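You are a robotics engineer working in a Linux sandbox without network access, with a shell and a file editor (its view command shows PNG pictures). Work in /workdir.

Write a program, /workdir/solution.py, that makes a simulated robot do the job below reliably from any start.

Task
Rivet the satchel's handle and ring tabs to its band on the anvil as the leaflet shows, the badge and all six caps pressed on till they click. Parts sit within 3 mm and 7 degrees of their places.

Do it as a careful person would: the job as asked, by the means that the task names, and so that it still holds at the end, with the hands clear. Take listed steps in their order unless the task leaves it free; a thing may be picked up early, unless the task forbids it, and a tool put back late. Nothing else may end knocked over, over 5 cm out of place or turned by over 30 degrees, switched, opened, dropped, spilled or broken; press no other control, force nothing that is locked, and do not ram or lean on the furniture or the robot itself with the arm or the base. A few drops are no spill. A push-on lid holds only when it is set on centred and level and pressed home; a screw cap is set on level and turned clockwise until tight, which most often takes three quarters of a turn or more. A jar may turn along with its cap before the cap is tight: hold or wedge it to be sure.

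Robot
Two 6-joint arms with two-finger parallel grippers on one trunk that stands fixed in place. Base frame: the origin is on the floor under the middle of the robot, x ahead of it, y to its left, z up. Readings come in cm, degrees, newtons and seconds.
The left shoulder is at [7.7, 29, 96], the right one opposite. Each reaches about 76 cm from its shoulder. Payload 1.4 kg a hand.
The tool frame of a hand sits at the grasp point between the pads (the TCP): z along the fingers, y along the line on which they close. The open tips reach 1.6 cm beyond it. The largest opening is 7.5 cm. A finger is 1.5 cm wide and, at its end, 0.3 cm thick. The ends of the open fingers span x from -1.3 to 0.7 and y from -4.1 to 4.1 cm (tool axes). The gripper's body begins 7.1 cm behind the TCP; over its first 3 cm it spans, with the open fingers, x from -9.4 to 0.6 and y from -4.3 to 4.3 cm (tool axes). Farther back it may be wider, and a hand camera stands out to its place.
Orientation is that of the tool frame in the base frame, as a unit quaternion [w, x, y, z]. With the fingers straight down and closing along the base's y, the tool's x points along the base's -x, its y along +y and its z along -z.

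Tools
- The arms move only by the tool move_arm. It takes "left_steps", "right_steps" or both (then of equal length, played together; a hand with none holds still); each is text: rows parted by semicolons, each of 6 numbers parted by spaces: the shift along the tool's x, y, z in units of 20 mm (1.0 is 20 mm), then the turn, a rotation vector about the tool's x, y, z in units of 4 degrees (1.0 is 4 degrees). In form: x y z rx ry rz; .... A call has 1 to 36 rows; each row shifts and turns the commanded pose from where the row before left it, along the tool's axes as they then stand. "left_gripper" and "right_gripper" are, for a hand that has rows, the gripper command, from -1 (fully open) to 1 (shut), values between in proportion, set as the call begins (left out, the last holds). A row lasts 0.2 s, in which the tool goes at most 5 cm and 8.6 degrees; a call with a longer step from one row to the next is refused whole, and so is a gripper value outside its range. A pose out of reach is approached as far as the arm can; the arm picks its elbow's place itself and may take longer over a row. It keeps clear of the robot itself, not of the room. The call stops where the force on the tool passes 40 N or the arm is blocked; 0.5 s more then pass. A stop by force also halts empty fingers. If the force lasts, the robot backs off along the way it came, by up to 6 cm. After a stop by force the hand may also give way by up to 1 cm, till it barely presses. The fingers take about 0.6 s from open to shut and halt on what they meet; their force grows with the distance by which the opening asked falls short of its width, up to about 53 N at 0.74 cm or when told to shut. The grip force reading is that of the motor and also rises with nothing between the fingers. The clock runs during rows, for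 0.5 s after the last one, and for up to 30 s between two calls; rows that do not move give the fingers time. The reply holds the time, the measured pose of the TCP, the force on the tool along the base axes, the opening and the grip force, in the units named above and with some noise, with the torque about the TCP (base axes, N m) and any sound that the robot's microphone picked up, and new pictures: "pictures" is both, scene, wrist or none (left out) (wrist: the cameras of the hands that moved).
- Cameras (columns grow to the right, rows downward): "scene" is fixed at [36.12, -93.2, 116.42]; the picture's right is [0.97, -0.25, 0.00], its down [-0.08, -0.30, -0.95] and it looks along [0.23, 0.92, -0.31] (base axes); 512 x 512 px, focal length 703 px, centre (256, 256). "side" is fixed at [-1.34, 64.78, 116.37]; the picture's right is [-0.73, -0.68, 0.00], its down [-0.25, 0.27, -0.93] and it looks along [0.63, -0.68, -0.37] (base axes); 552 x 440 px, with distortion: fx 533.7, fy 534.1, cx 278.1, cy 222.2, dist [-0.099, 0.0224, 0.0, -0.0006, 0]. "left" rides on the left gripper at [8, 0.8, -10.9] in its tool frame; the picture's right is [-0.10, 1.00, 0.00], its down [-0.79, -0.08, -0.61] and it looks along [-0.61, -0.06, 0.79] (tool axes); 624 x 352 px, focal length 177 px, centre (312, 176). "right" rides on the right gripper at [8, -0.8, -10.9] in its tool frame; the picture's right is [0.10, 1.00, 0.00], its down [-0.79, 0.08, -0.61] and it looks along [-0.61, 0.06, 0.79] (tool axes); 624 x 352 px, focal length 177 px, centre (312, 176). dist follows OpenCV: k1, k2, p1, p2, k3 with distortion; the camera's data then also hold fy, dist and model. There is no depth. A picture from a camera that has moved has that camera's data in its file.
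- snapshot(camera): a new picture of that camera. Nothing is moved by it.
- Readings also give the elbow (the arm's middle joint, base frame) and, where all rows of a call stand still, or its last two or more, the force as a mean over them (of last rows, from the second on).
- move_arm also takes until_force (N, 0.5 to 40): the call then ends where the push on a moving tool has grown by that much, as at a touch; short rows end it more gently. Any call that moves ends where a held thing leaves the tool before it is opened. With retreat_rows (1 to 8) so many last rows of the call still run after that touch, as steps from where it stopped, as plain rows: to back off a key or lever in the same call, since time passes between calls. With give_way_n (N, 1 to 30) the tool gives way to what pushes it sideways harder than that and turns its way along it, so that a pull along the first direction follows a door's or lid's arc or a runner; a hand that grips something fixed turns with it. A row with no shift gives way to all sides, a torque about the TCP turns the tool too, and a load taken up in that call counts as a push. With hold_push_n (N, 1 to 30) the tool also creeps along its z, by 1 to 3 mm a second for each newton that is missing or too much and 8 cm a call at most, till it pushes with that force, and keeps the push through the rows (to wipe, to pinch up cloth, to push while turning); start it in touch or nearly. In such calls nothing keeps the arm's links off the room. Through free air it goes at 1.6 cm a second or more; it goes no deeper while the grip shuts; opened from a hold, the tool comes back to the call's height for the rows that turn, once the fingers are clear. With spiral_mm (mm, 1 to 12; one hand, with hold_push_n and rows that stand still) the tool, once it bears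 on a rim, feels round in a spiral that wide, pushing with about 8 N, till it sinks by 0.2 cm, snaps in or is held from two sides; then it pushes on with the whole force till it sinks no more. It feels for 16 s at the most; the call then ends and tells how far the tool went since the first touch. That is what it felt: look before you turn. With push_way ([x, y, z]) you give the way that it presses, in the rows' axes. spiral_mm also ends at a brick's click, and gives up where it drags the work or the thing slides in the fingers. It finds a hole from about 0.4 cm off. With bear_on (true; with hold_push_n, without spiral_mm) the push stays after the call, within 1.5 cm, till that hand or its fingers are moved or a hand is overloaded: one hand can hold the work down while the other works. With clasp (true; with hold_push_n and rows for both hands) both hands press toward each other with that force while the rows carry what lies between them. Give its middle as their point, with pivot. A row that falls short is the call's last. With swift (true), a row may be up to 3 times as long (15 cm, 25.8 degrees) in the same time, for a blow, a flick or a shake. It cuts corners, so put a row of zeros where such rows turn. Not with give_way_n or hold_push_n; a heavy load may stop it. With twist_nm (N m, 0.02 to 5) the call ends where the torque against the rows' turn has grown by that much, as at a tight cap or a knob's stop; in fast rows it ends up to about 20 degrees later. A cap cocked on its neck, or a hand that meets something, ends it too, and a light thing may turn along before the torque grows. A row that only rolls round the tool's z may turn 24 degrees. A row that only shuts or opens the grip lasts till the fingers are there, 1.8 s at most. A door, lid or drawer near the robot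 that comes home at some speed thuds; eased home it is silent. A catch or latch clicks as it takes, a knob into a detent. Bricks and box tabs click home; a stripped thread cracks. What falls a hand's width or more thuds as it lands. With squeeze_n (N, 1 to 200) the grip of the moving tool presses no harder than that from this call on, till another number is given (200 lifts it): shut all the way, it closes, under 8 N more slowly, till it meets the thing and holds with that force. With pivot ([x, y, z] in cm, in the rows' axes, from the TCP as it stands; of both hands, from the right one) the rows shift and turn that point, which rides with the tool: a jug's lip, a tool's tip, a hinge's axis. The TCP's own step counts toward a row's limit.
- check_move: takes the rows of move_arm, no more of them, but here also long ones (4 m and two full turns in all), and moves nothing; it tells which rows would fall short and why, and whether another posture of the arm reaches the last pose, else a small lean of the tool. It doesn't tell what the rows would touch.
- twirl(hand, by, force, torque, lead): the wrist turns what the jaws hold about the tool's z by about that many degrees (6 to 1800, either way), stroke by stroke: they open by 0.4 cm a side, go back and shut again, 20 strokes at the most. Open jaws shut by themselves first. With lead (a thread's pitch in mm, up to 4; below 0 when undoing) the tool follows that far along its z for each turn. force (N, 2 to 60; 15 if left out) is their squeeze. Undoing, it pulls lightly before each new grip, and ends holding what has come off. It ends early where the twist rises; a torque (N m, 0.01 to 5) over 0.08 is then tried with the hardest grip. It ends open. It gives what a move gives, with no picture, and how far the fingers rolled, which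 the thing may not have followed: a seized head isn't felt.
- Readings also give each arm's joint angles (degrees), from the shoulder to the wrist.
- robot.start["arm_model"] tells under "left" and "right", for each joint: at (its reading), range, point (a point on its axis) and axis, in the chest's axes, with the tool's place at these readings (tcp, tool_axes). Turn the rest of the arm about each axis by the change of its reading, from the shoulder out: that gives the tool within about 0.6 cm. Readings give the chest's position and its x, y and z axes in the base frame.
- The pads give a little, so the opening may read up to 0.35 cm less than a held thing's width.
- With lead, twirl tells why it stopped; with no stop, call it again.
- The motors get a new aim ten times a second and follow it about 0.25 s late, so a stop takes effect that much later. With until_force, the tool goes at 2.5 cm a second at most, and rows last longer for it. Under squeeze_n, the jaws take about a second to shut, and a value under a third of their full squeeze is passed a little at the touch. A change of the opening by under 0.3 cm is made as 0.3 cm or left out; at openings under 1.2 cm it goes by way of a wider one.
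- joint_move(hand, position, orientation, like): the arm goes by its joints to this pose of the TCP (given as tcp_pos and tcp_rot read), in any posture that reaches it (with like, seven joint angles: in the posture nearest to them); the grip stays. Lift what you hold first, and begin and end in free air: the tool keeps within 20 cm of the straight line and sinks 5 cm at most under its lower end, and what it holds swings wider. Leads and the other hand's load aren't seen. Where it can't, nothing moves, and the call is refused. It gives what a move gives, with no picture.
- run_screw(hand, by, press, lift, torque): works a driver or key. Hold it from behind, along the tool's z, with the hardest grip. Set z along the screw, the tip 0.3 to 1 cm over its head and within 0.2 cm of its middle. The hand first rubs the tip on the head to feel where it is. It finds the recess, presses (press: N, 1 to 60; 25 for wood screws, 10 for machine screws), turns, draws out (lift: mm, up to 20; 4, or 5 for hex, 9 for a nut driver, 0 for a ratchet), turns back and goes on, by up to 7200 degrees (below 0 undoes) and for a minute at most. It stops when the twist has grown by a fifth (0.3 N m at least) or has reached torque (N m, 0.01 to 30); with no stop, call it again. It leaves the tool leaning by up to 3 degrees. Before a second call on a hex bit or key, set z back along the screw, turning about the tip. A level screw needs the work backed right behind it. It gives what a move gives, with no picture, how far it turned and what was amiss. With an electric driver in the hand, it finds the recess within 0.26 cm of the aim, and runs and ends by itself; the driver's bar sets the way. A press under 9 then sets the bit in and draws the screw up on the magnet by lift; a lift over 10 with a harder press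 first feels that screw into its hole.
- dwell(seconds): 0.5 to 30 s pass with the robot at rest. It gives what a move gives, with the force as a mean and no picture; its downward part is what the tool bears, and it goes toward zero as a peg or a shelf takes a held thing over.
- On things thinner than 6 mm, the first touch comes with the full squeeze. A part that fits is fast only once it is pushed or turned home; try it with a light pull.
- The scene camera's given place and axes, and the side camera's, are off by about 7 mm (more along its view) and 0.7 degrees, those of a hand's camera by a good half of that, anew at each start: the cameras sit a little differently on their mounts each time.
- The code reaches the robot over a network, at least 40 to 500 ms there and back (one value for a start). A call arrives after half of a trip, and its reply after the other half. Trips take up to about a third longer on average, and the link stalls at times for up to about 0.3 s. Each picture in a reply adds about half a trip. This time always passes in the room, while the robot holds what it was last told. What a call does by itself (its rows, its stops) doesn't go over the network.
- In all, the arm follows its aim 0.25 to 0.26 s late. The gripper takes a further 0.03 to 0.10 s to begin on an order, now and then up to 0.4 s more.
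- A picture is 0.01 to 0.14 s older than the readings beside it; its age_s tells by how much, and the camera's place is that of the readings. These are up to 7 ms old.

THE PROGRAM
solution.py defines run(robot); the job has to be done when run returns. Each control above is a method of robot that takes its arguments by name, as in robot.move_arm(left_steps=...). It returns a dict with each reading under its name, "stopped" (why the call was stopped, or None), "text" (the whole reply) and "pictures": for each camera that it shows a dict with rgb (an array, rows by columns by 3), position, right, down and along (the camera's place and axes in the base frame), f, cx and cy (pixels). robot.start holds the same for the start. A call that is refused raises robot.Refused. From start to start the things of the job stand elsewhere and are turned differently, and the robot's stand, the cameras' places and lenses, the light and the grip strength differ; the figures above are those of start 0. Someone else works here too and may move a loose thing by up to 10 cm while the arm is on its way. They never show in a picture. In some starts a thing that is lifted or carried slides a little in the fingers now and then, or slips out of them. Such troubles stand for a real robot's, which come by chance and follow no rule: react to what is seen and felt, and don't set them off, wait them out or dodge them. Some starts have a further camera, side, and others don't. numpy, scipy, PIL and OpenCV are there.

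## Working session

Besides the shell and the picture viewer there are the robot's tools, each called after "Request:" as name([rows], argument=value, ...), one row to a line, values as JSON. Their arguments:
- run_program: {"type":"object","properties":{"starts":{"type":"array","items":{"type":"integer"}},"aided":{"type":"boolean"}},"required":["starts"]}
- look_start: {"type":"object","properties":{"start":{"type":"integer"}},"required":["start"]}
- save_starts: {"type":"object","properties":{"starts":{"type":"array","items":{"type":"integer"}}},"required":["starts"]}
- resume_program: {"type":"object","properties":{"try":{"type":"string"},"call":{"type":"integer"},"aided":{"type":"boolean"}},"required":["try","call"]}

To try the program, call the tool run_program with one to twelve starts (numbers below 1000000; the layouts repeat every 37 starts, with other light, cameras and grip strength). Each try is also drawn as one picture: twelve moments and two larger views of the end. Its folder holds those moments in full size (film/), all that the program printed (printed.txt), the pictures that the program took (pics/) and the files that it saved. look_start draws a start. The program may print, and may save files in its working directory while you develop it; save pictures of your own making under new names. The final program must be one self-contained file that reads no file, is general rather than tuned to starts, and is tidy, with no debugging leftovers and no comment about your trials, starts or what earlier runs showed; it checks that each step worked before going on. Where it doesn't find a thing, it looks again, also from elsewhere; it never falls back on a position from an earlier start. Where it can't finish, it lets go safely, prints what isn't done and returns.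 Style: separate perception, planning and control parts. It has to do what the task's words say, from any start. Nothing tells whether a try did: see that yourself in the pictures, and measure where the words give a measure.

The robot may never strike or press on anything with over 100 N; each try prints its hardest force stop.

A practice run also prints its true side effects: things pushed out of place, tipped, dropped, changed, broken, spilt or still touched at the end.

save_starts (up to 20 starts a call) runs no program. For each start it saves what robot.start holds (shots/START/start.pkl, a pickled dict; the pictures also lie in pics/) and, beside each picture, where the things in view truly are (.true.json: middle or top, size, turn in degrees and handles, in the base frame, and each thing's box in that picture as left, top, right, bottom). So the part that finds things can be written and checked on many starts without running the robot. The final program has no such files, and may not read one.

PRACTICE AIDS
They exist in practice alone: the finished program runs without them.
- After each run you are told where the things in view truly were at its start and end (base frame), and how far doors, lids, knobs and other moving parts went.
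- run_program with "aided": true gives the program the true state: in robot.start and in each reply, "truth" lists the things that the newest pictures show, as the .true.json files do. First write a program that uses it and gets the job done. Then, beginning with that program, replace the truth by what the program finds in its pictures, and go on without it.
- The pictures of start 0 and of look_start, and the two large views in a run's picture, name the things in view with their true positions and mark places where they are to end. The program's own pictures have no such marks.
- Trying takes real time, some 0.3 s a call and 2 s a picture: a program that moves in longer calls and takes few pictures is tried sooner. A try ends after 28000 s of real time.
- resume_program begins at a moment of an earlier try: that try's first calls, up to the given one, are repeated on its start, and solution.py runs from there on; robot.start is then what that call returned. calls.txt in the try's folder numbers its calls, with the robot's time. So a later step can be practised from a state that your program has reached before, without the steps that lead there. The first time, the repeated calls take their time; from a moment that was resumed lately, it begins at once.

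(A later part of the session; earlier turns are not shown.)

```bash
cd /workdir && cat src/50_hands.py
```

```text
class Astray(Trouble):
    """Parts are not where, or not what, they were thought to be."""

    def __init__(self, bodies, place):
        super().__init__("a %s is not where it should be" % bodies[0].shape.name)
        self.bodies, self.place = bodies, place


class Hands:
    """Takes parts up and sets them down, with the pictures guiding the arms."""

    SQUEEZE, FIRM_SQUEEZE, TOUCH = 30, 50, 3.6  # the forces of grips and of a dab, in N
    PRESSES = (20, 25, 29, 33, 36, 39)

    def __init__(self, robot):
        self.arms = {hand: Arm(robot, hand) for hand in ("right", "left")}
        self.arm = self.arms["left"]
        self.scene = self.planner = self.watch = None
        self.held = self.transfer = self.width = None
        self.first_hold = self.hold = None  # the held part's pose in the tool frame: at first, and since it last slid

    @property
    def snaps(self):
        return sum(arm.snaps for arm in self.arms.values())

    def headroom(self):
        """The height above which the way is free, and the corners of the hand and its load."""
        floor = TABLE + 10 if self.scene is None else self.scene.top() + 2
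        load = [apply(self.held.pose, self.held.shape.corners)] if self.held else []
        return floor, np.vstack([gripper(LOOKING).corners, *load])

    def go(self, target, **options):
        self.arm.travel(target, *self.headroom(), **options)

    def park(self):
        self.go(station(self.arm.eye, *PARKED))

    def use(self, eye):
        """Makes this eye's arm the working one, and takes the other out of its way."""
        if self.arm.eye is not eye:
            self.park()
        self.arm = self.arms[eye.hand]
        return self.arm

    def can_go(self, eye, *targets):
        return self.use(eye).can_travel(targets, *self.headroom())

    def first_possible(self, transfers):
        """The first of the transfers that the robot would let its arm make, or None."""
        refused = []
        for transfer in itertools.takewhile(lambda _: len(refused) < 40, itertools.islice(transfers, 400)):
            targets = np.array([transfer.start, transfer.goal]) @ transfer.grasp.fingers
            if all(eye is not transfer.eye or abs(targets - other)[:, :3, :3].max() > 0.2
                   or abs(targets - other).max() > 3 for eye, other in refused):
                if self.can_go(transfer.eye, *targets):
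                    return transfer
                refused.append((transfer.eye, targets))
        return None

    def tour(self):
        """Views of the whole table from well above it."""
        views = []
        for arm in self.arms.values():
            self.use(arm.eye)
            for stop in TOUR:
                self.go(station(arm.eye, *stop), rest=4, opening=7.5, look=True)
                views.append(arm.view())
        return views

    def see(self, trust=1.0):
        view = self.watch.add(self.arm.view())
        self.arm.drift = self.arm.drift + trust * (view.slack - self.arm.drift)
        keep(view, self)  #D
        return view

    def visit(self, target, unsure=(), **options):
        """Goes to the target and has a first look from there."""
        self.go(target, look=True, **options)
        self.watch = Watch(self.scene, unsure)
        return self.see()

    def look_round(self, place, count, unsure=(), along=0 * Z):
        """Up to so many near views of a place, from different sides, or else along a direction."""
        views, self.watch = [], Watch(self.scene, unsure)
        for _ in range(count):
            options = heapq.merge(*(self.planner.view_poses(arm.eye, place, views, along, 3 * (arm is not self.arm))
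                                    for arm in self.arms.values()), key=lambda option: option[0])
            for _, eye, target in itertools.islice(options, 30):
                if self.can_go(eye, target):
                    self.go(target, opening=LOOKING, look=True)
                    views.append(self.see())
                    break
        return views

    def approach(self, body, transfer):
        """Brings the open fingers round a part."""
        arm, grasp = self.use(transfer.eye), transfer.grasp
        body.pose = transfer.start

        def above(height):
            return shifted(body.pose @ grasp.fingers, height * Z)

        def gap():
            return clearance(gripper(round(grasp.opening, 1)), above(0), self.scene.standing(body))

        planned_gap = gap()
        views = [self.visit(above(3), [body], opening=grasp.opening)]
        refind(body, views, self.scene.bodies())
        if body.shape in ROUND: print('  gold %.2f' % gold_match(body, views), TR(arm, body))  #D
        print(' seen', twist_between(transfer.start, body.pose), body.fits, TR(arm, body))  #D
        if belies(views[0], body, self.scene.bodies(), 7 if body.shape.radius < 5 else -1):
            raise Astray([body], transfer.start[:3, 3])
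        arm.reach(above(2), 1)
        arm.reach(above(1.2), 0.6, look=True)
        views.append(self.see())
        refine(body, views, self.scene.bodies(), (2, 1.5))
        if gap() < min(0.05, planned_gap - 0.08):
            raise Trouble("there is no room for the fingers at the %s" % body.shape.name)
        arm.reach(above(0.5), 0.5)
        arm.reach(above(0), 0.4)
        miss = arm.settle(above(0), 0.12)
        print(' at grasp err', twist_between(above(0), arm.fingers), arm.force)  #D
        if miss > 0.5:
            raise Astray([body], body.place)

    def pick(self, body, transfer):
        self.approach(body, transfer)
        self.shut_on(body, transfer.grasp)
        self.transfer = transfer
        self.arm.lift(2.5)
        self.check_grip()

    def swivel(self, body, transfer):
        """Turns a part that is fast at its origin until it is turned as the transfer's goal is."""
        self.approach(body, transfer)
        arm, start = self.arm, body.pose
        turn = twist_between(start, transfer.goal)[5]
        arm.grip(0, self.SQUEEZE)
        print('  swivel', turn, arm.opening)  #D
        fingers = inverse(start) @ arm.fingers
        for share in (0.5, 1):
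            arm.reach(start @ pose(turn=share * turn * Z) @ fingers, rest=3)
            print('  turned', twist_between(start @ fingers, arm.fingers), arm.force, TR(arm, body))  #D
        arm.grip(transfer.grasp.opening)

    def shut_on(self, body, grasp):
        """Shuts the fingers on a part and finds how it sits between them."""
        arm = self.arm
        squeeze = self.FIRM_SQUEEZE if body.shape is HANDLE else self.SQUEEZE
        arm.grip(0, squeeze, look=True)
        if body.shape is POST and arm.opening > grasp.width + 0.3:  # on the head instead of the shaft
            print(' shut on head', arm.opening)  #D
            arm.grip(grasp.opening)
            arm.lift(0.7)
            arm.grip(0, squeeze, look=True)
        print(' shut w %.2f of %.2f' % (arm.opening, grasp.width), said(arm))  #D
        view, stood = self.see(), body.pose
        held = inverse(view.fingers) @ stood
        body.pose, body.holder = shifted(held, -apply(held, grasp.point_in_part)[1] * Y), arm.eye
        track_shutting(body, view, self.scene.bodies())
        print('  in hand', twist_between(held, body.pose), 'w', self.arm.opening, terr(self.arm, body, view))  #D
        if not 0.75 * grasp.width - 0.1 < arm.opening < grasp.width + 0.3 or belies(view, body, self.scene.bodies(), 40):
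            body.pose, body.holder = stood, None
            arm.grip(grasp.opening)
            raise Astray([body], body.place)
        if body in self.scene.loose:
            body.berth = stood
        self.held, self.first_hold, self.hold, self.width = body, body.pose, body.pose, arm.opening

    def check_grip(self):
        """Makes sure that the part is still between the fingers."""
        if self.arm.opening < 0.5 * self.width:
            body, self.held = self.held, None
            print('LOST', body.shape.name, self.arm.opening, self.arm.fingers[:3, 3], said(self.arm), TR(self.arm, body))  #D
            raise Astray([body], self.arm.fingers[:3, 3])

    def check_hold(self, view):
        """Finds how the part sits between the fingers now."""
        self.check_grip()
        body = self.held
        body.pose = self.hold
        track(body, view, self.scene.bodies(), self.first_hold)
        print('  in hand', body.fits, twist_between(self.hold, body.pose), 'w', self.arm.opening, terr(self.arm, body, view))  #D
        if norm(apply(body.pose, body.shape.outermost) - apply(self.hold, body.shape.outermost)).max() > 0.15:
            self.hold = body.pose

    def carrying(self, goal):
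        """The pose of the fingers that brings the held part to the goal."""
        body, transfer = self.held, self.transfer
        fingers = goal @ inverse(body.pose)
        if body.shape in ROUND:
            spin = turn_of(transfer.goal @ transfer.grasp.fingers @ inverse(fingers)) @ goal[:3, 2]
            fingers = goal @ pose(turn=spin * Z) @ inverse(body.pose)
        return fingers

    def carry(self, aside=0 * Z):
        """Brings the held part to well above its goal."""
        self.check_hold(self.visit(self.carrying(shifted(self.transfer.goal, 3 * Z + aside))))

    def come_down(self, goal, height):
        """Brings the held part down to this height over goal() in short steps, learning the arm's lag."""
        for step, extra in enumerate((1.0, 0.6, 0.3, 0.0)):
            self.arm.reach(self.carrying(shifted(goal(), (height + extra) * Z)), max(1 / (step + 1), 0.4), look=step == 2)
            if step == 2:
                self.check_hold(self.see())

    def dab(self, goal, gain, sink=0.0):
        """Sets the held part down lightly at the goal, or as much lower as it may sink, and learns
        this share of the miss; tells whether the part came to rest there. A post or cap hides its
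        place, so only the other parts are looked at."""
        arm, target, look = self.arm, self.carrying(goal), self.held.shape not in ROUND
        bearing = apply(goal, self.transfer.grasp.point_in_part * (self.held.shape.radius > 5))
        smooth = arm.touch(shifted(target, -sink * Z), bearing, self.TOUCH - 4.5 * sink, 0.3 + sink, look=look)
        self.check_grip()
        miss = twist_between(target, arm.fingers)
        arm.allow_for(gain * miss * smooth)
        if not smooth:
            print('   KICK', said(arm))  #D
            arm.lift(2.5)
            return False
        if look:
            self.watch = Watch(self.scene)
            self.check_hold(self.see(0.5))
        print('   dab', miss[:3], 'seen', twist_between(goal, (VV[-1] if look else arm).fingers @ self.held.pose), 'h %.2f' % self.height(), arm.force.round(1), *said(arm))  #D
        return norm(miss[:2]) < 0.6

    def seen_pose(self):
        """The pose of the held part in the latest picture."""
        return outer_frame(self.watch.views[-1], self.held)

    def height(self):
        """How high the held part is by the joints' readings alone, which tell small changes best."""
        return apply(self.arm.eye.fingers(self.arm.joints), self.hold[:3, 3])[2]

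    def count_level(self, level):
        """Counts the held part as slid along the line of sight until it is at this height; a picture
        tells least how far off it is."""
        fingers, body = self.arm.fingers, self.held
        rise = level - apply(fingers, body.place)[2]
        ray = unit(apply(fingers, body.place) - (fingers @ inverse(self.arm.eye.grip))[:3, 3])
        shift = ray * np.clip(rise, -0.6, 0.6) * ray[2] / (ray[2] ** 2 + 0.17)
        self.hold = body.pose = shifted(body.pose, (*shift[:2], rise) @ fingers[:3, :3])
        print('   levelled', shift, terr(self.arm, self.held, VV[-1]))  #D

    def offsets(self, goal, points):
        """How far these points of the held part are from their places at the goal."""
        return apply(self.arm.fingers @ self.held.pose, points) - apply(goal, points)

    def feel_round(self, entry, ends, sink, has_entered, tried):
        """Dabs round entry() some times, and notes where; tells whether the held part has entered."""
        for attempt in range(8):
            if not self.dab(shifted(entry(), likeliest(tried)), max(0.25, 0.6 / (1 + 0.5 * attempt)), sink):
                break
            if has_entered():
                print('  DABS', self.held.shape.name, self.arm.hand, self.offsets(entry(), ends)[0], len(tried) + 1)  #D
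                return True
            tried.append(max(self.offsets(entry(), ends), key=norm))
            print('    tried', tried[-1])  #D
        return False

    def thread(self, entry, ends):
        """Feels for the posts' tips at entry() until these ends of the held part are well over them."""
        def has_entered():
            print('    ends', self.offsets(entry(), ends).ravel())  #D
            if ends.any() and norm(twist_between(self.first_hold, self.hold)[3:]) > 12:
                raise Trouble("the %s has turned between the fingers" % self.held.shape.name)
            return self.offsets(entry(), ends)[:, 2].max() < -0.25

        tried = []
        for _ in range(4):
            self.come_down(entry, 0.4)
            if self.feel_round(entry, ends, 0.45, has_entered, tried):
                return
        raise Trouble("the %s does not go over its posts" % self.held.shape.name)

    def insert(self, entry, ends, depth, enough):
        """Feels for entry(), a hole of this depth, until the held part sinks by enough. If the hole
        is shallow or is not found at once, a dab beside it tells how high the part stands when it has missed."""
        def has_entered():
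            misses.append(self.height())
            aside = norm((self.seen_pose() - entry())[:2, 3]) if self.held.shape is BADGE else 0
            return enough < np.median(misses[:-1]) - misses[-1] < 2 * depth and aside < 0.13

        place, shallow = entry()[:3, 3], depth < 0.3
        outward = unit((place - self.arm.kinematics.base) * [1, 1, 0])
        beside = (0.45 if shallow else 0.35) * outward * (1 if outward @ (self.scene.anvil.place - place) > 0.5 else -1)
        # A post comes down a little beyond where it is seen, the more so the more the hand is tilted.
        beyond = (0.06 * outward + 0.17 * self.arm.fingers[:3, 2] * [1, 1, 0]) * (self.held.shape is POST)
        tried = []
        for probing in (shallow, True, True, True):
            self.come_down(lambda: shifted(entry(), beside * probing), 0.4)
            if probing and not self.dab(shifted(entry(), beside), 0.6):
                continue
            if shallow:
                self.count_level(place[2])
            misses = [self.height() + (0 if probing else place[2] - 0.08 - apply(self.arm.fingers, self.held.place)[2])]
            if self.feel_round(lambda: shifted(entry(), -beyond), ends, depth + 0.05, has_entered, tried):
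                return
        raise Trouble("the %s does not go into its place" % self.held.shape.name)

    def press_held(self):
        """Presses the held part on where it stands, harder each time, until it snaps."""
        arm = self.arm
        target = arm.fingers
        for force in self.PRESSES:
            snapped = arm.press(target, apply(target, self.held.place), force)
            moved = twist_between(target, arm.fingers)
            if snapped or arm.reply["stopped"] or norm(moved[:3]) > 0.5:
                break
        print('  SNAPHELD', self.held.shape.name, snapped, force, 'tilt %.0f' % angle_between(target[:3, 2], -Z), 'r %.0f' % norm((target[:3, 3] - arm.kinematics.base)[:2]), 'w', arm.opening, moved)  #D
        if not snapped and arm.opening > 0.5 * self.width:
            raise Trouble("the %s does not snap on" % self.held.shape.name)

    def let_go(self):
        arm, body = self.arm, self.held
        body.pose, body.holder, self.held = arm.fingers @ body.pose, None, None
        arm.reach(shifted(arm.fingers, 0.25 * Z))  # friction holds the hand still; it only stops leaning
        arm.grip(self.width + 0.9)
        arm.lift(3)

    def set_down(self):
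        """Lets the held part go at its goal, where that needs no fitting."""
        body, goal = self.held, self.transfer.goal
        self.come_down(lambda: goal, 0.1)
        self.arm.settle(self.carrying(shifted(goal, 0.05 * Z)), 0.4, 0.06, 4)
        self.let_go()
        body.pose = levelled(body.pose, goal)

    def press_home(self, body):
        """Presses on a part with the fingertips, harder each time; tells whether it has snapped."""
        push = self.first_possible(self.planner.transfers(body.pose, [body.pose], pushes_on(body.shape),
                                                          self.scene.standing(body)))
        if push is None:
            raise Trouble("no hand gets at the %s" % body.shape.name)
        arm = self.arm
        print('PUSH', plan_text(body, push), 'r %.0f' % norm((body.place - arm.kinematics.base)[:2]))  #D

        def above(height):
            return shifted(push.goal @ push.grasp.fingers, body.place - push.goal[:3, 3] + height * Z)

        self.visit(above(2.5), opening=0.35, squeeze_n=200)
        for step, height in enumerate((1.6, 1.1, 0.7)):
            arm.reach(above(height), 1 / (step + 1), look=step == 1)
            if step == 1:
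                self.see()
        top = body.place + body.shape.corners[:, 2].max() * Z
        for _ in range(6):
            arm.touch(above(0), top, self.TOUCH)
            error = twist_between(above(0), arm.fingers)
            print('   on top', error[:3], arm.force, arm.opening)  #D
            if norm(error[:2]) < 0.15:
                break
            arm.allow_for(0.5 * error)
        if norm(error[:3]) > 0.45 or arm.opening > 0.8:
            raise Trouble("the fingertips do not get onto the %s" % body.shape.name)
        target = shifted(above(0), error[:3])
        for force in self.PRESSES:
            snapped = arm.press(target, top, force)
            if snapped or arm.reply["stopped"] or norm(twist_between(target, arm.fingers)[:3]) > 0.35:
                break
        print('  SNAP', body.shape.name, snapped, force)  #D
        arm.lift(2.5)
        return snapped
```

```bash
cd /workdir && cat src/60_job.py
```

```text
# =============================================================================================
# The job
# =============================================================================================

POST_TIP = POST_LENGTH - DIMPLE_DEPTH  # above the anvil's top

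# How far a part sinks unforced when it has found its place, and how much of that proves it.
SINKINGS = {POST: (DIMPLE_DEPTH, 0.11), BADGE: (0.16, 0.07), CAP: (0.4, 0.25)}


class Unreachable(Trouble):
    """No hand gets at a part."""


class Hopeless(Exception):
    """The job cannot be finished."""


class Job:
    """Fills the slots in the leaflet's order, and checks each step before the next."""

    PATIENCE, TIME_LIMIT = 14, 8000  # tries and recoveries for one step; seconds for them all

    def __init__(self, robot):
        self.hands = Hands(robot)
        self.snaps = 0  # how many had been heard when the last step was done
        self.steps = leaflet_steps()
        self.slots = [slot for step in self.steps for slot in step]
        self.scene = self.planner = None

    # ---- Knowing where the parts are

    def survey(self):
        views = self.hands.tour()
        self.scene = self.hands.scene = read_scene(views)
        self.planner = self.hands.planner = Planner(self.scene, [arm.eye for arm in self.hands.arms.values()])
        for place in self.planner.sweep_places():
            views += self.hands.look_round(self.planner.lookout(place), 2)
        self.scene.hints = []
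        self.take_stock(views)
        recalibrate(self.scene, views)
        dump(dict(sc=self.scene, V=views), 'survey.pkl'); stock(self)  #D
        self.search(self.scene.anvil.place)

    def take_stock(self, views):
        """Looks in the views for all the missing parts, and closely at the doubtful ones."""
        plan = Plan(views, self.scene.bench, [self.scene.anvil, *self.scene.placed])
        find_missing_parts(self.scene, plan)
        for _ in range(3):
            find_missing_rivets(self.scene, plan)
            if not self.scene.doubtful():
                break
            for body in self.scene.doubtful():
                self.examine(body)

    def search(self, place):
        """Looks for the missing parts, first round a place and then farther off, until all are found."""
        scene = self.scene
        places = [place, *sorted(self.planner.sweep_places(), key=lambda other: norm(other - place))]
        views, visited = [], []
        while places and len(visited) < 12 and not scene.complete():
            hints = [hint for hint in scene.hints if all(norm((hint - spot)[:2]) > 4 for spot in visited)]
            visited.append(hints[0] if hints else places.pop(0))
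            views += self.hands.look_round(self.planner.lookout(visited[-1]), 3)
            if views:
                self.take_stock(views)
        if not scene.complete():
            self.take_stock(views + self.hands.tour())
        for body in sorted(scene.ghosts, key=scene.ghosts.get, reverse=True):
            if scene.ghosts[body] > 0.4 and scene.missing(body.shape):
                scene.loose.append(body)
        scene.hints, scene.ghosts = [], {}
        stock(self)  #D

    def examine(self, body):
        """Looks closely at a loose small part, to be sure what it is and how it lies; tells whether it is there."""
        blockers, supports = self.scene.standing(body), self.scene.supports()
        views = self.hands.look_round(body.middle, 3, [body])
        score, found = reidentify(body, views, blockers, supports) if views else (min(body.certainty, 1), body)
        if score > 0.4 and found.shape is CAP and 35 < tilt_of(found.pose) < 140 and all(
                bore_shows(view, found) < 0.4 for view in views):
            views += self.hands.look_round(found.middle, 1, [body], found.pose[:3, 2])
            score, found = reidentify(found, views, blockers, supports)
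        print('EXAMINED', describe((min(body.certainty, 9), body)), '->', describe((score, found)), len(views), TR(self.hands.arm, found), 'call', self.hands.arm.robot.n)  #D
        self.scene.forget(body)
        score *= not doubles(found, blockers)
        if score > 0.7:
            self.scene.loose.append(found)
        else:
            self.scene.ghosts.update({body: 0, found: score})
        return score > 0.7

    # ---- Moving the parts

    def relay(self, body, transfers):
        """Moves a part to another place on the table."""
        transfer = self.hands.first_possible(transfers)
        if transfer is None:
            raise Unreachable("no hand gets at a %s" % body.shape.name)
        print('RELAY', plan_text(body, transfer), 'tilt %.0f -> %.0f' % (tilt_of(body.pose), tilt_of(transfer.goal)))  #D
        self.hands.pick(body, transfer)
        self.release_slot(body)
        self.deposit()

    def deposit(self):
        """Sets the held part down at its goal on the table, and sees how it has come to rest."""
        body = self.hands.held
        self.hands.carry()
        self.hands.set_down()
        if body.shape in SMALL and not self.examine(body):
            self.search(body.place)

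    def put_away(self):
        """Lays the held part aside."""
        hands, transfer = self.hands, self.hands.transfer
        hands.check_grip()
        self.release_slot(hands.held)
        options = self.planner.returns(hands.held, transfer.start, [transfer.grasp])
        transfer.goal = transfer.start
        hands.transfer = hands.first_possible(option for option in options if option.eye is transfer.eye) or transfer
        self.deposit()

    def release_slot(self, body):
        """Counts a part as loose."""
        self.scene.forget(body)
        self.scene.loose.append(body)
        body.sunk = -np.inf
        for slot in self.slots:
            if slot.part is body:
                slot.part, slot.done = None, False

    def shift(self, body, attempt=0):
        """Stands a fallen part up, or moves an upright one to where it gets to its slots more easily."""
        goals = [goal for slot in self.slots if slot.shape is body.shape and not slot.done for goal in slot.goals(self.scene)]
        fallen = tilt_of(body.pose) > 35
        self.relay(body, self.planner.rightings(body, 5 + 8 * attempt) if fallen else self.planner.stopovers(body, goals))

    def free(self, body, attempt):
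        """Shifts a part or, if no hand gets at it, the nearest other one that may be in the way."""
        gaps = {other: norm(apply(other.pose, other.shape.edges) - body.place).min()
                for other in self.scene.loose if other.shape in (*ROUND, *TALL) and other is not body}
        for each in [body, *sorted((other for other in gaps if gaps[other] < 7), key=gaps.get)]:
            with contextlib.suppress(Unreachable):
                return self.shift(each, attempt)
        raise Trouble("no hand gets at a %s" % body.shape.name)

    def make_way(self):
        """Moves the tabs and caps that would be hard to get at later, as far as that can be done now."""
        finished = [Body(slot.shape, slot.goals(self.scene)[0]) for slot in self.slots if slot.shape in (BAND, *TALL)]
        passed = []
        for _ in range(24):
            body = next((body for body in self.scene.loose if body.shape in (TAB, CAP) and body not in passed), None)
            if body is None:
                return
            passed.append(body)
            if self.planner.needs_moving(body, finished):
                with contextlib.suppress(Unreachable):
                    self.shift(body)

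    def take_for(self, slot):
        """Takes up the part that suits the slot best, after moving it about if need be."""
        goals = slot.goals(self.scene)
        for attempt in range(7):
            parts = [slot.part] if slot.part else [body for body in self.scene.loose if body.shape is slot.shape]
            upright = [body for body in parts if tilt_of(body.pose) <= 35]
            if not parts:
                self.search(self.scene.anvil.place)
                if all(body.shape is not slot.shape for body in self.scene.loose):
                    break
            elif not upright:
                self.free(parts[0], attempt)
            else:
                costs = self.planner.prospects([body.pose for body in upright], goals, grasps_of(slot.shape))
                upright = [upright[k] for k in np.argsort(costs)[:3]]
                options = heapq.merge(*(self.planner.deliveries(body, goals) for body in upright), key=lambda t: t.cost)
                transfer = self.hands.first_possible(options)
                cost = transfer.cost - transfer.crowding if transfer else np.inf
                if cost > (30 if slot.shape is BADGE else 9):
                    stopover = next(self.planner.stopovers(upright[0], goals), None)
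                    if transfer is None or attempt < 2 and stopover and stopover.cost + 4 < cost:
                        self.free(upright[0], attempt)
                        continue
                body = next(body for body in upright if body.pose is transfer.start)
                print('PLAN', str(slot)[4:25], plan_text(body, transfer))  #D
                self.hands.pick(body, transfer)
                return self.release_slot(body)
        raise Trouble("no %s can be taken up" % slot.shape.name)

    def fit(self, slot):
        """Puts the held part in its slot and lets it go."""
        hands, body, anvil = self.hands, self.hands.held, self.scene.anvil.pose

        def above(height):
            return lambda: shifted(slot.home(self.scene, hands.transfer.goal), height * Z)

        hands.carry(-2.5 * anvil[:3, 1] * (slot.shape in (STRIP, BAND)))
        if slot.shape in SINKINGS:
            depth, enough = SINKINGS[slot.shape]
            hands.insert(above(depth), slot.ends, depth, enough)
            if slot.shape is CAP:
                hands.press_held()
        else:
            hands.thread(above(POST_TIP - slot.height), slot.ends)
            hands.arm.reach(hands.carrying(above({STRIP: 0.6, BAND: 0.4}.get(slot.shape, 0.1))()))
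        hands.let_go()
        self.scene.loose.remove(body)
        self.scene.placed.append(body)
        slot.part, body.sunk = body, POST_HEAD if body.shape is POST else -np.inf

    # ---- Checking

    def look_at(self, slots):
        """Near views of the parts of neighbouring slots, or of both ends of a long one."""
        middle = np.mean([slot.along for slot in slots])
        places = [(middle, 3)] if slots[0].shape.radius < 5 else [(-9.6, 2), (9.6, 2)]
        views = [view for along, count in places for view in self.hands.look_round(
            self.scene.on_anvil(along, slots[0].height + 0.5)[:3, 3], count, [slot.part for slot in slots])]
        if not views:
            raise Trouble("%s cannot be looked at" % slots[0])
        return views

    def inspect(self, slots, views):
        """Returns those of the slots whose parts do not sit well."""
        homes = [slot.home(self.scene, slot.part.pose) for slot in slots]
        for slot, home in zip(slots, homes):
            slot.part.pose = home
        askew, lost = [], []
        for slot, home in zip(slots, homes):
            there = measure(slot.part, home, views, self.scene.bodies())
            print(' RESULT', str(slot)[4:25], 'q %.2f' % slot.part.match, twist_between(home, slot.part.pose), TR(self.hands.arm, slot.part), 'call', self.hands.arm.robot.n)  #D
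            if not there:
                lost.append(slot.part)
            elif sits_well(slot.part, home, slot.ends):
                measure_level(slot.part, home, views, self.scene.bodies())
            else:
                askew.append(slot)
        if lost:
            raise Astray(lost, homes[0][:3, 3])
        return askew

    def posts_stand(self, slot, views):
        """Whether all the posts show through the holes of this slot's part."""
        posts = [anchor.part for anchor in slot.anchors]
        for post in posts:
            measure_level(post, post.pose, views, self.scene.bodies())
        print(' POSTS', [gleams(post, views) for post in posts])  #D
        return all(gleams(post, views) for post in posts)

    def band_stays(self):
        """Whether the band, with all that is on it, is still on the anvil."""
        slot = next(slot for slot in self.slots if slot.shape is BAND)
        view = Watch(self.scene).add(self.hands.arm.view())
        return not belies(view, slot.part, self.scene.bodies(), 40) or measure(
            Body(BAND, slot.part.pose), slot.part.pose, self.look_at([slot]), self.scene.bodies(slot.part))

    # ---- The steps

    def fill_slots(self, slots):
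        for slot in slots:
            self.take_for(slot)
            self.fit(slot)

    def check(self, slots):
        """Tells whether the parts of a step are right; mends those that are not."""
        first = slots[0]
        if first.proud and self.hands.snaps > self.snaps:
            return True
        views = self.look_at(slots)
        askew = self.inspect(slots, views)
        if first.shape is STRIP and (askew or not self.posts_stand(first, views)):
            self.relay(first.part, self.planner.returns(first.part, first.part.pose, grasps_of(STRIP)))
            raise Trouble("the strip does not go over the posts")
        if first.proud and not askew and not self.hands.press_home(first.part):
            askew = slots
        self.fill_slots(askew)
        return not askew

    def try_step(self, slots):
        if slots is self.steps[0] or slots[0].shape in (STRIP, HANDLE):
            self.make_way()
        self.fill_slots([slot for slot in slots if slot.part is None])
        if self.check(slots):
            if slots[0].proud and not self.band_stays():
                for slot in self.slots:
                    slot.done = False
                raise Hopeless("the band has come off the anvil")
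            self.snaps = self.hands.snaps
            for slot in slots:
                slot.done = True
                if slot.proud:
                    slot.part.pose = shifted(slot.home(self.scene, slot.part.pose), -slot.proud * Z)
            print('STEP DONE', slots[0], 'call', self.hands.arm.robot.n, 'real %.0f' % (_time.time() - T0))  #D

    def straighten(self, slot):
        """Turns a riveted ring tab back into line if it has been pushed round; tells whether it is in line."""
        tab, home = slot.part, slot.home(self.scene, slot.part.pose)
        for attempt in range(5):
            with contextlib.suppress(Trouble):
                self.hands.arm.lift(3)
                turn = measure_swivel(tab, home, self.look_at([slot]), self.scene.bodies())
                print(' SWIVEL', str(slot)[4:25], 'q %.2f' % tab.match, twist_between(home, tab.pose), TR(self.hands.arm, tab), 'call', self.hands.arm.robot.n)  #D
                if turn < YAW_LEEWAY + 0.5 * attempt:
                    return True
                pinches = (each for each in self.planner.deliveries(tab, [home]) if each.grasp.width < 1)
                transfer = attempt < 4 and turn < np.inf and self.hands.first_possible(pinches)
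                if transfer:
                    print('PLAN swivel', plan_text(tab, transfer))  #D
                    self.hands.swivel(tab, transfer)
        return False

    def recover(self, trouble):
        """Frees the hand, finds what has gone astray, and has the top layer on the anvil checked again."""
        print('TROUBLE', trouble, 'call', self.hands.arm.robot.n)  #D
        self.planner.mishaps.append(self.hands.arm.fingers)
        self.hands.arm.lift(3)
        if isinstance(trouble, Astray):
            for body in trouble.bodies:
                self.release_slot(body)
                self.scene.forget(body)
        if self.hands.held:
            self.put_away()
        if not self.snaps:
            covers = [slot for slot in self.slots if slot.shape in (STRIP, BAND) and slot.part]
            for slot in covers[-1:] or self.slots:
                slot.done = False
        if isinstance(trouble, Astray):
            self.search(trouble.place)

    def work(self):
        self.survey()
        trouble, setbacks = None, collections.Counter()
        while not all(slot.done for slot in self.slots):
            step = next(step for step in self.steps if not all(slot.done for slot in step))
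            try:
                if trouble:
                    self.recover(trouble)
                else:
                    self.try_step(step)
                trouble = None
            except Trouble as new:
                trouble = new
            setbacks[step[0]] += not step[0].done
            if not step[0].done and (setbacks[step[0]] > self.PATIENCE or self.hands.arm.reply["time_s"] > self.TIME_LIMIT):
                raise Hopeless(trouble or "%s does not stay in its place" % step[0])
        for slot in self.slots:
            if slot.shape is TAB:
                DEV_TURN(self, slot)  #D
                slot.done = self.straighten(slot)

    def leave(self):
        """Lets go of what is held and takes the hands away."""
        for _ in range(3):
            with contextlib.suppress(Trouble):
                self.hands.arm.lift(3)
                if self.hands.held:
                    self.put_away()
                return self.hands.park()


def run(robot):
    robot = Recorder(robot)  #D
    job = Job(robot)
    try:
        job.work()
    except (Trouble, Hopeless) as trouble:
        print("Stopped: %s." % trouble)
    except Exception: print(_tb.format_exc())  #D
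    dump(dict(job=job), 'end.pkl')  #D
    job.leave()
    for slot in job.slots:
        if not slot.done:
            print("Not done: %s." % slot)
```

```bash
cd /workdir && cat src/40_arm.py; cat dev/off.py; cat tmp/b2.py; cat tmp/lg.py; cat tmp/raw.py
```

```text
# =============================================================================================
# Control
# =============================================================================================


class Arm:
    """Moves one arm. Targets are true poses of the fingers; aims are poses as the motors read them."""

    COMPLIANCE = np.array([0.65, 0.65, 0.67, 4.9, 4.7, 4.7])  # degrees per N m
    BACKLASH = np.array([0.11, 0, 0, 0, 0, 0])  # of the joints that no weight holds to one side

    def __init__(self, robot, hand):
        self.robot, self.hand = robot, hand
        self.eye = Eye(hand, robot.start)
        self.kinematics = self.eye.kinematics
        self.drift = np.zeros(6)  # the slack of the joints in the latest picture
        self.joints = self.kinematics.joints(read_tool(robot.start, hand))
        self.snaps = 0
        self.note(robot.start)
        self.aim = self.kinematics.tool(self.joints)
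        self.lead = np.eye(4)  # from the aim, as it is counted here, to what the motors are really told

    def note(self, reply):
        self.reply = reply
        motors = self.kinematics.joints(read_tool(reply, self.hand))
        self.eye.lash = np.clip(self.joints - motors, -self.BACKLASH, self.BACKLASH)
        self.joints = motors + self.eye.lash
        self.opening = reply[self.hand + "_grip_width"]
        self.force = np.array(reply.get(self.hand + "_mean force", reply[self.hand + "_ft_force"]))
        self.snaps += any(line.startswith("heard") and ("snap" in line or "click" in line)
                          for line in reply.get("text", "").splitlines())

    @property
    def fingers(self):
        return self.eye.fingers(self.joints + self.drift)

    def command(self, target):
        """The aim at which an arm without friction would have its fingers at the target."""
        return self.kinematics.tool(self.eye.joints_for(target) - self.drift)

    def row(self, aim):
        """The row that takes the aim there, rounded as the robot rounds it."""
        step = inverse(self.aim) @ aim
        shift, turn = step[:3, 3].round(2), turn_of(step).round(2)
        if max(norm(shift), norm(turn)) < 0.025:
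            return "0 0 0 0 0 0"
        self.aim = self.aim @ pose(shift, turn)
        return " ".join("%g" % value for value in np.r_[shift / 2, turn / 4])

    def play(self, aims, rest=2, opening=None, look=False, **options):
        """Plays the aims, one a row, and rests for some rows; tells whether all were played."""
        aims = [*aims, *[aims[-1] if aims else self.aim] * rest]
        if opening is not None:
            options[self.hand + "_gripper"] = float(np.clip(1 - opening / 3.75, -1, 1))
        for first in range(0, len(aims), 36):
            if look and first + 36 >= len(aims):
                options["pictures"] = "wrist"
            start = self.aim
            options[self.hand + "_steps"] = ";".join(self.row(aim) for aim in aims[first:first + 36])
            try:
                self.note(self.robot.move_arm(**options))
            except self.robot.Refused as refusal:
                self.aim = start
                raise Trouble("a move was refused: %s" % refusal)
            if self.reply["stopped"] or "out of reach" in self.reply["text"]:
                self.aim = self.kinematics.tool(self.joints)
                if self.reply["stopped"]:  # the motors are now told just this pose
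                    self.aim = inverse(self.lead) @ self.aim
                return False
        return True

    def recount(self, twist):
        """Counts the aim as lying elsewhere by this twist, so that later moves end less far by it."""
        aim = nudged(self.aim, twist)
        self.lead, self.aim = self.lead @ self.aim @ inverse(aim), aim

    def follow(self, gain):
        """Counts the aim as being nearer to where the arm is, so that later moves make up for its lag."""
        self.recount(gain * twist_between(self.aim, self.kinematics.tool(self.joints)))

    def line(self, start, end, pace=1.0):
        """Aims that lead from start to end in a straight line; pace is in cm a row."""
        twist = twist_between(start, end)
        count = int(max(norm(twist[:3]) / pace, norm(twist[3:]) / 7.5)) + 1
        return [nudged(start, twist * (k + 1) / count) for k in range(count)]

    def raised(self, aim, floor, corners):
        """The aim lifted until these corners of the tool frame are above the floor, drawn in if
        that is out of reach, and kept off the trunk."""
        lowest = apply(self.eye.fingers(self.kinematics.joints(aim)), corners)[:, 2].min()
        aim = shifted(aim, max(floor - lowest, 0) * Z)
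        inward = unit((self.kinematics.base - aim[:3, 3]) * [1, 1, 0])
        for _ in range(40):
            if self.kinematics.joints(aim)[2] < 30:
                aim = shifted(aim, 0.25 * inward)
            elif self.kinematics.trunk_gap(aim) < 2:
                aim = shifted(aim, (0.25, 0, 0.15))
            else:
                break
        return aim

    def route(self, start, end, floor, corners):
        """Aims that lead up, across with all joints turning evenly, and down."""
        twist = twist_between(start, end)
        if norm(twist[:2]) < 1.5 and norm(twist[3:]) < 8:
            return self.line(start, end)
        first, last = self.kinematics.joints(start), self.kinematics.joints(end)
        count = int(max(norm(twist[:3]) / 3, norm(twist[3:]) / 6, abs(last - first).max() / 6)) + 2
        across = [self.raised(self.kinematics.tool(joints), floor, corners) for joints in np.linspace(first, last, count)]
        aims = self.line(start, across[0], 2.0) + across[:1]
        for aim in across[1:] + across[-1:]:
            aims += self.line(aims[-1], aim, 4.5)
        return aims + self.line(aims[-1], end, 1.5)

    def travel(self, target, floor, corners, **options):
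        """Goes to the target by way of the floor; the fingers open or shut only once they are up there."""
        up = self.raised(self.aim, floor, corners)
        if abs(options.get("opening", self.opening) - self.opening) > 0.5 and up[2, 3] > self.aim[2, 3] + 1:
            self.play(self.line(self.aim, up, 2.0), rest=0)
        if not self.play(self.route(self.aim, self.command(target), floor, corners), **options):
            print('TRAVEL', said(self))  #D
            raise Trouble("the %s arm was stopped on its way" % self.hand)

    def can_travel(self, targets, floor, corners):
        """Whether the robot would let the arm travel to these targets, one after the other."""
        start, rows = self.aim, []
        for target in targets:
            aims = self.route(self.aim, self.command(target), floor, corners)
            rows += [self.row(aims[k]) for k in np.unique(np.linspace(0, len(aims) - 1, 14).round().astype(int))]
        self.aim = start
        text = self.robot.check_move(**{self.hand + "_steps": ";".join(rows)})["text"]
        if "short" in text: print('  refused', self.hand, text[:150])  #D
        return "short" not in text

    def reach(self, target, gain=0.0, pace=0.5, **options):
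        """Goes straight to the target, making up for this share of the present lag."""
        self.follow(gain)
        return self.play(self.line(self.aim, self.command(target), pace), **options)

    def settle(self, target, across, height=0.08, tries=8):
        """Shifts about until the fingertips are near their place at the target, or meet something;
        returns how far they are from there."""
        for attempt in range(tries + 1):
            error = apply(self.fingers, FINGER_END * Z) - apply(target, FINGER_END * Z)
            slack = 1 + 0.1 * attempt
            near = norm(error[:2]) < across * slack and abs(error[2]) < height * slack
            if near or attempt == tries or norm(self.force) > 7:
                return norm(error)
            self.reach(target, 0.5)

    def lift(self, height):
        """Goes up, and also forward if the trunk is in the way."""
        if not self.play(self.line(self.aim, shifted(self.aim, height * Z), 0.5)) and "body" in self.reply["text"]:
            self.play(self.line(self.aim, shifted(self.aim, (5, 0, height)), 0.5))

    def grip(self, opening, squeeze=200, **options):
        """Shuts or opens the fingers and gives them time."""
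        self.play([], rest=8 if opening == 0 else 4, opening=opening, squeeze_n=squeeze, **options)

    def pushing(self, target, point, force):
        """The aim at which the fingers stay at the target while they push down on a point."""
        joints = self.eye.joints_for(target) - self.drift
        _, axes, pivots = self.kinematics.chain(joints)
        torques = np.cross(axes, point - self.eye.errors[16:] - pivots) @ (-0.01 * force * Z)
        return self.kinematics.tool(joints + self.COMPLIANCE * torques)

    def touch(self, target, point, force, clear=0.3, **options):
        """Hops onto the target and leans lightly on a point there. The aim hops much higher than
        the fingers do, as friction holds them back both ways. Tells whether that went smoothly."""
        top, above, down = (self.command(shifted(target, height * Z)) for height in (clear + 1.1, clear, 0))
        rise = shifted(self.aim, max(top[2, 3] - self.aim[2, 3], 0) * Z)
        return self.play([*self.line(self.aim, rise, 0.8), *self.line(rise, top, 0.5), *self.line(top, above, 0.6),
                          *self.line(above, down, 0.2), *self.line(down, self.pushing(target, point, force), 0.3)],
                         **options)

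    def press(self, target, point, force):
        """Leans on a point, pushes briefly with this force and eases off; tells whether it snapped."""
        snaps, aims = self.snaps, [self.aim]
        for each in (*np.arange(3, min(force, 20), 3), force, force, force / 2, force / 4, 2):
            aims += self.line(aims[-1], self.pushing(target, point, each), 3.5)
        self.play(aims[1:], squeeze_n=200)
        print('   press', force, self.fingers[:3, 3] - target[:3, 3], self.force, said(self))  #D
        return self.snaps > snaps

    def allow_for(self, error):
        """Makes later moves end less far by this twist, as far as it is level and small."""
        limits = np.array([0.2, 0.2, 0, 0, 0, 0.6])
        self.recount(np.clip(error, -limits, limits))

    def view(self):
        if self.hand not in self.reply["pictures"]:
            self.play([], rest=1, look=True)
        return View(self.eye, self.reply)
import sys; sys.path.insert(0,'/workdir/dev')
from util import *
for f in sorted(glob.glob('/workdir/src/*.py')): exec(compile(open(f).read(),f,'exec'))
def getviews(run):
    L=loadlog(run); st=L[0][2]; eyes={h:Eye(h,st) for h in('left','right')}
    V=[View(eyes[h],o) for n,k,o in L[1:] for h in o.get('pictures',{}) if h in eyes]
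    return L,eyes,V
def truth(k):
    T={}
    for f in glob.glob('/workdir/shots/%d/pics/*.true.json'%(k%37)):
        for t in json.load(open(f))['things']: T[(t['name'],tuple(t['centre']))]=t
    return list(T.values())
def rect(v,T,ea,eb,res,ch=None):
    A,B=np.meshgrid(np.arange(ea[0],ea[1],res)+res/2,np.arange(eb[1],eb[0],-res)-res/2)
    uv=v.project(apply(T,np.dstack([A,B,0*A])))
    return sample(v.raw if ch is None else channel(v.raw/v.white,ch),uv,cv2.INTER_CUBIC),sample(v.clear,uv,cv2.INTER_NEAREST)
S9=[0,1,2,3,4,5,8,14,17,22,28,35]
def draw(v,bodies,s=3,box=None,blockers=(),found=True,reach=2):
    im=zoom(v.raw,s).copy(); U=[]
    for b in bodies:
        for look,P,uv,n in outline_samples(v,b,blockers):
            U.append(uv)
            for p in uv: cv2.circle(im,tuple(((p+.5)*s-.5).round().astype(int)),0 if s<6 else 1,(255,0,0),-1)
    if box is not None:
        if np.isscalar(box):
            c=np.vstack(U).mean(0) if U else v.project(outer_frame(v,bodies[0])[:3,3]); c=np.clip(c,box,[624-box,352-box]); box=(c[0]-box,c[1]-box,c[0]+box,c[1]+box)
        x0,y0,x1,y1=[int(a)*s for a in box]; im=im[y0:y1,x0:x1]
    return im
def calib(V):
    eyes=list({v.eye:0 for v in V})
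    marks,S=calibrate_on_spots(V); A=Body(ANVIL,Plan(V,.25,(22,-36),(72,42)).search(*PATTERNS[ANVIL])[0][1],(1,1,.0,0,0,2))
    for r in (4,3): adjust([trace(v,A,r) for v in V],[A],tolerance=r/2)
    for r in (3,2,1.5,1.5):
        T=[trace(v,A,r,noise=1) for v in V]; adjust(S+T,[A]+marks,V,eyes,tolerance=r/3)
    return A,marks,S,T
def facing(v,o,ext,res,ch=None):
    d=unit(o-v.camera[:3,3]); a=unit(np.cross(d,Z)); b=np.cross(a,d)
    return rect(v,frame(o,a,b,-d),(-ext,ext),(-ext,ext),res,ch)[0]
def nearest(V,p,k):
    return sorted([v for v in V if v.shows(p+np.array([[1,1,0],[-1,-1,0],[1,-1,1],[-1,1,1]])*.7).all()],key=lambda v:-v.scale(p))[:k]
def loadC(k):
    C=pickle.load(open('/workdir/tmp/C.pkl','rb'))[k]; L,eyes,V=getviews('/workdir/runs/010_start%d'%k)
    for h in eyes: eyes[h].errors=C['errors'][h]; eyes[h].grip=C['grip'][h]
    for v,s in zip(V,C['slack']): v.slack=s; v.update()
    return eyes,V,Body(ANVIL,C['anvil'],(1,1,0,0,0,2))
def tr(k,name): return [t for t in truth(k) if name in t['name']]
def blend(V,F,ea,eb,res,power=6,top=None):
    A,B=np.meshgrid(np.arange(ea[0],ea[1],res)+res/2,np.arange(eb[1],eb[0],-res)-res/2); P=apply(F,np.dstack([A,B,0*A])); tot=wt=0
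    for v in V:
        uv=v.project(P); d=v.camera[:3,3]-P; w=sample(cv2.erode(v.clear,np.ones((5,5))),uv,cv2.INTER_NEAREST)*(v.scale(P)/10*np.clip(unit(d)@F[:3,2],0,1))**power*(((P-v.camera[:3,3])@v.camera[:3,2])>2)
        tot=tot+w[...,None]*sample(v.raw,uv,cv2.INTER_CUBIC)/v.white; wt=wt+w
    return tot/np.maximum(wt,1e-12)[...,None]
def ticks(im,ea,eb,res):
    im=np.ascontiguousarray(im)
    for a in range(int(np.ceil(ea[0])),int(ea[1])+1):
        x=int((a-ea[0])/res); cv2.line(im,(x,0),(x,6 if a%5 else 14),(255,255,0))
    for b in range(int(np.ceil(eb[0])),int(eb[1])+1):
        y=int((eb[1]-b)/res); cv2.line(im,(0,y),(6 if b else 14,y),(255,255,0))
    return im
SHAPES={s.name:s for s in (ANVIL,STRIP,BAND,RACK,HANDLE,TAB,BADGE,STAND,POST,CAP,BLOCK)}
def loadB(k):
    eyes,V,A=loadC(k); C=pickle.load(open('/workdir/tmp/C.pkl','rb'))[k]
    return eyes,V,[Body(SHAPES[n],p,s) for n,p,s in C['bodies']]
def infront(v,b,sc=5): return b.shape.radius>5 or (v.shows(b.place) and v.scale(b.place)>sc and (b.place-v.camera[:3,3])@v.camera[:3,2]>3)
exec(open('/workdir/dev/harness.py').read())
print=_b.print
exec(open('/workdir/dev/dbg.py').read())
print=_b.print
exec(open('/workdir/dev/off.py').read())
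ims=[]
for a in sys.argv[1:]:
    r,n=a.split(':'); S=load('/workdir/runs/%s/v/%04d.pkl'%(r,int(n))); ims.append(label(S['v'].raw.copy(),a))
out(tile(ims,2))
import sys,re
d,lo,hi,hand=sys.argv[1],int(sys.argv[2]),int(sys.argv[3]),sys.argv[4]
T=open('/workdir/runs/%s/log.txt'%d).read().split('## ')[1:]
for t in T:
    n=int(t.split()[0])
    if lo<=n<=hi:
        L=t.split('\n'); g=lambda k:next((l.split(':',1)[1].strip() for l in L if l.startswith(k)),'')
        print(L[0][:90],'|',g('time_s'),g(hand+'_tcp_pos'),g(hand+'_ft_force'),g(hand+'_grip_width'),g(hand+'_grasp_force'),[l[:100] for l in L[1:] if l and not l.startswith(('left','right','chest','time','stops so'))])
exec(open('/workdir/dev/off.py').read())
ims=[]
for n in map(int,sys.argv[2:]):
    try: S=load('/workdir/runs/%s/v/%04d.pkl'%(sys.argv[1],n))
    except FileNotFoundError: continue
    ims.append(label(S['v'].raw.copy(),n))
    print(n,[(t['name'][-5:],t['centre'],t['yaw'],t['tilt']) for t in (S['truth'] or []) if t['name'] in('leather band','stiffening strip','oval badge','rivet post')])
out(tile(ims,2))
```

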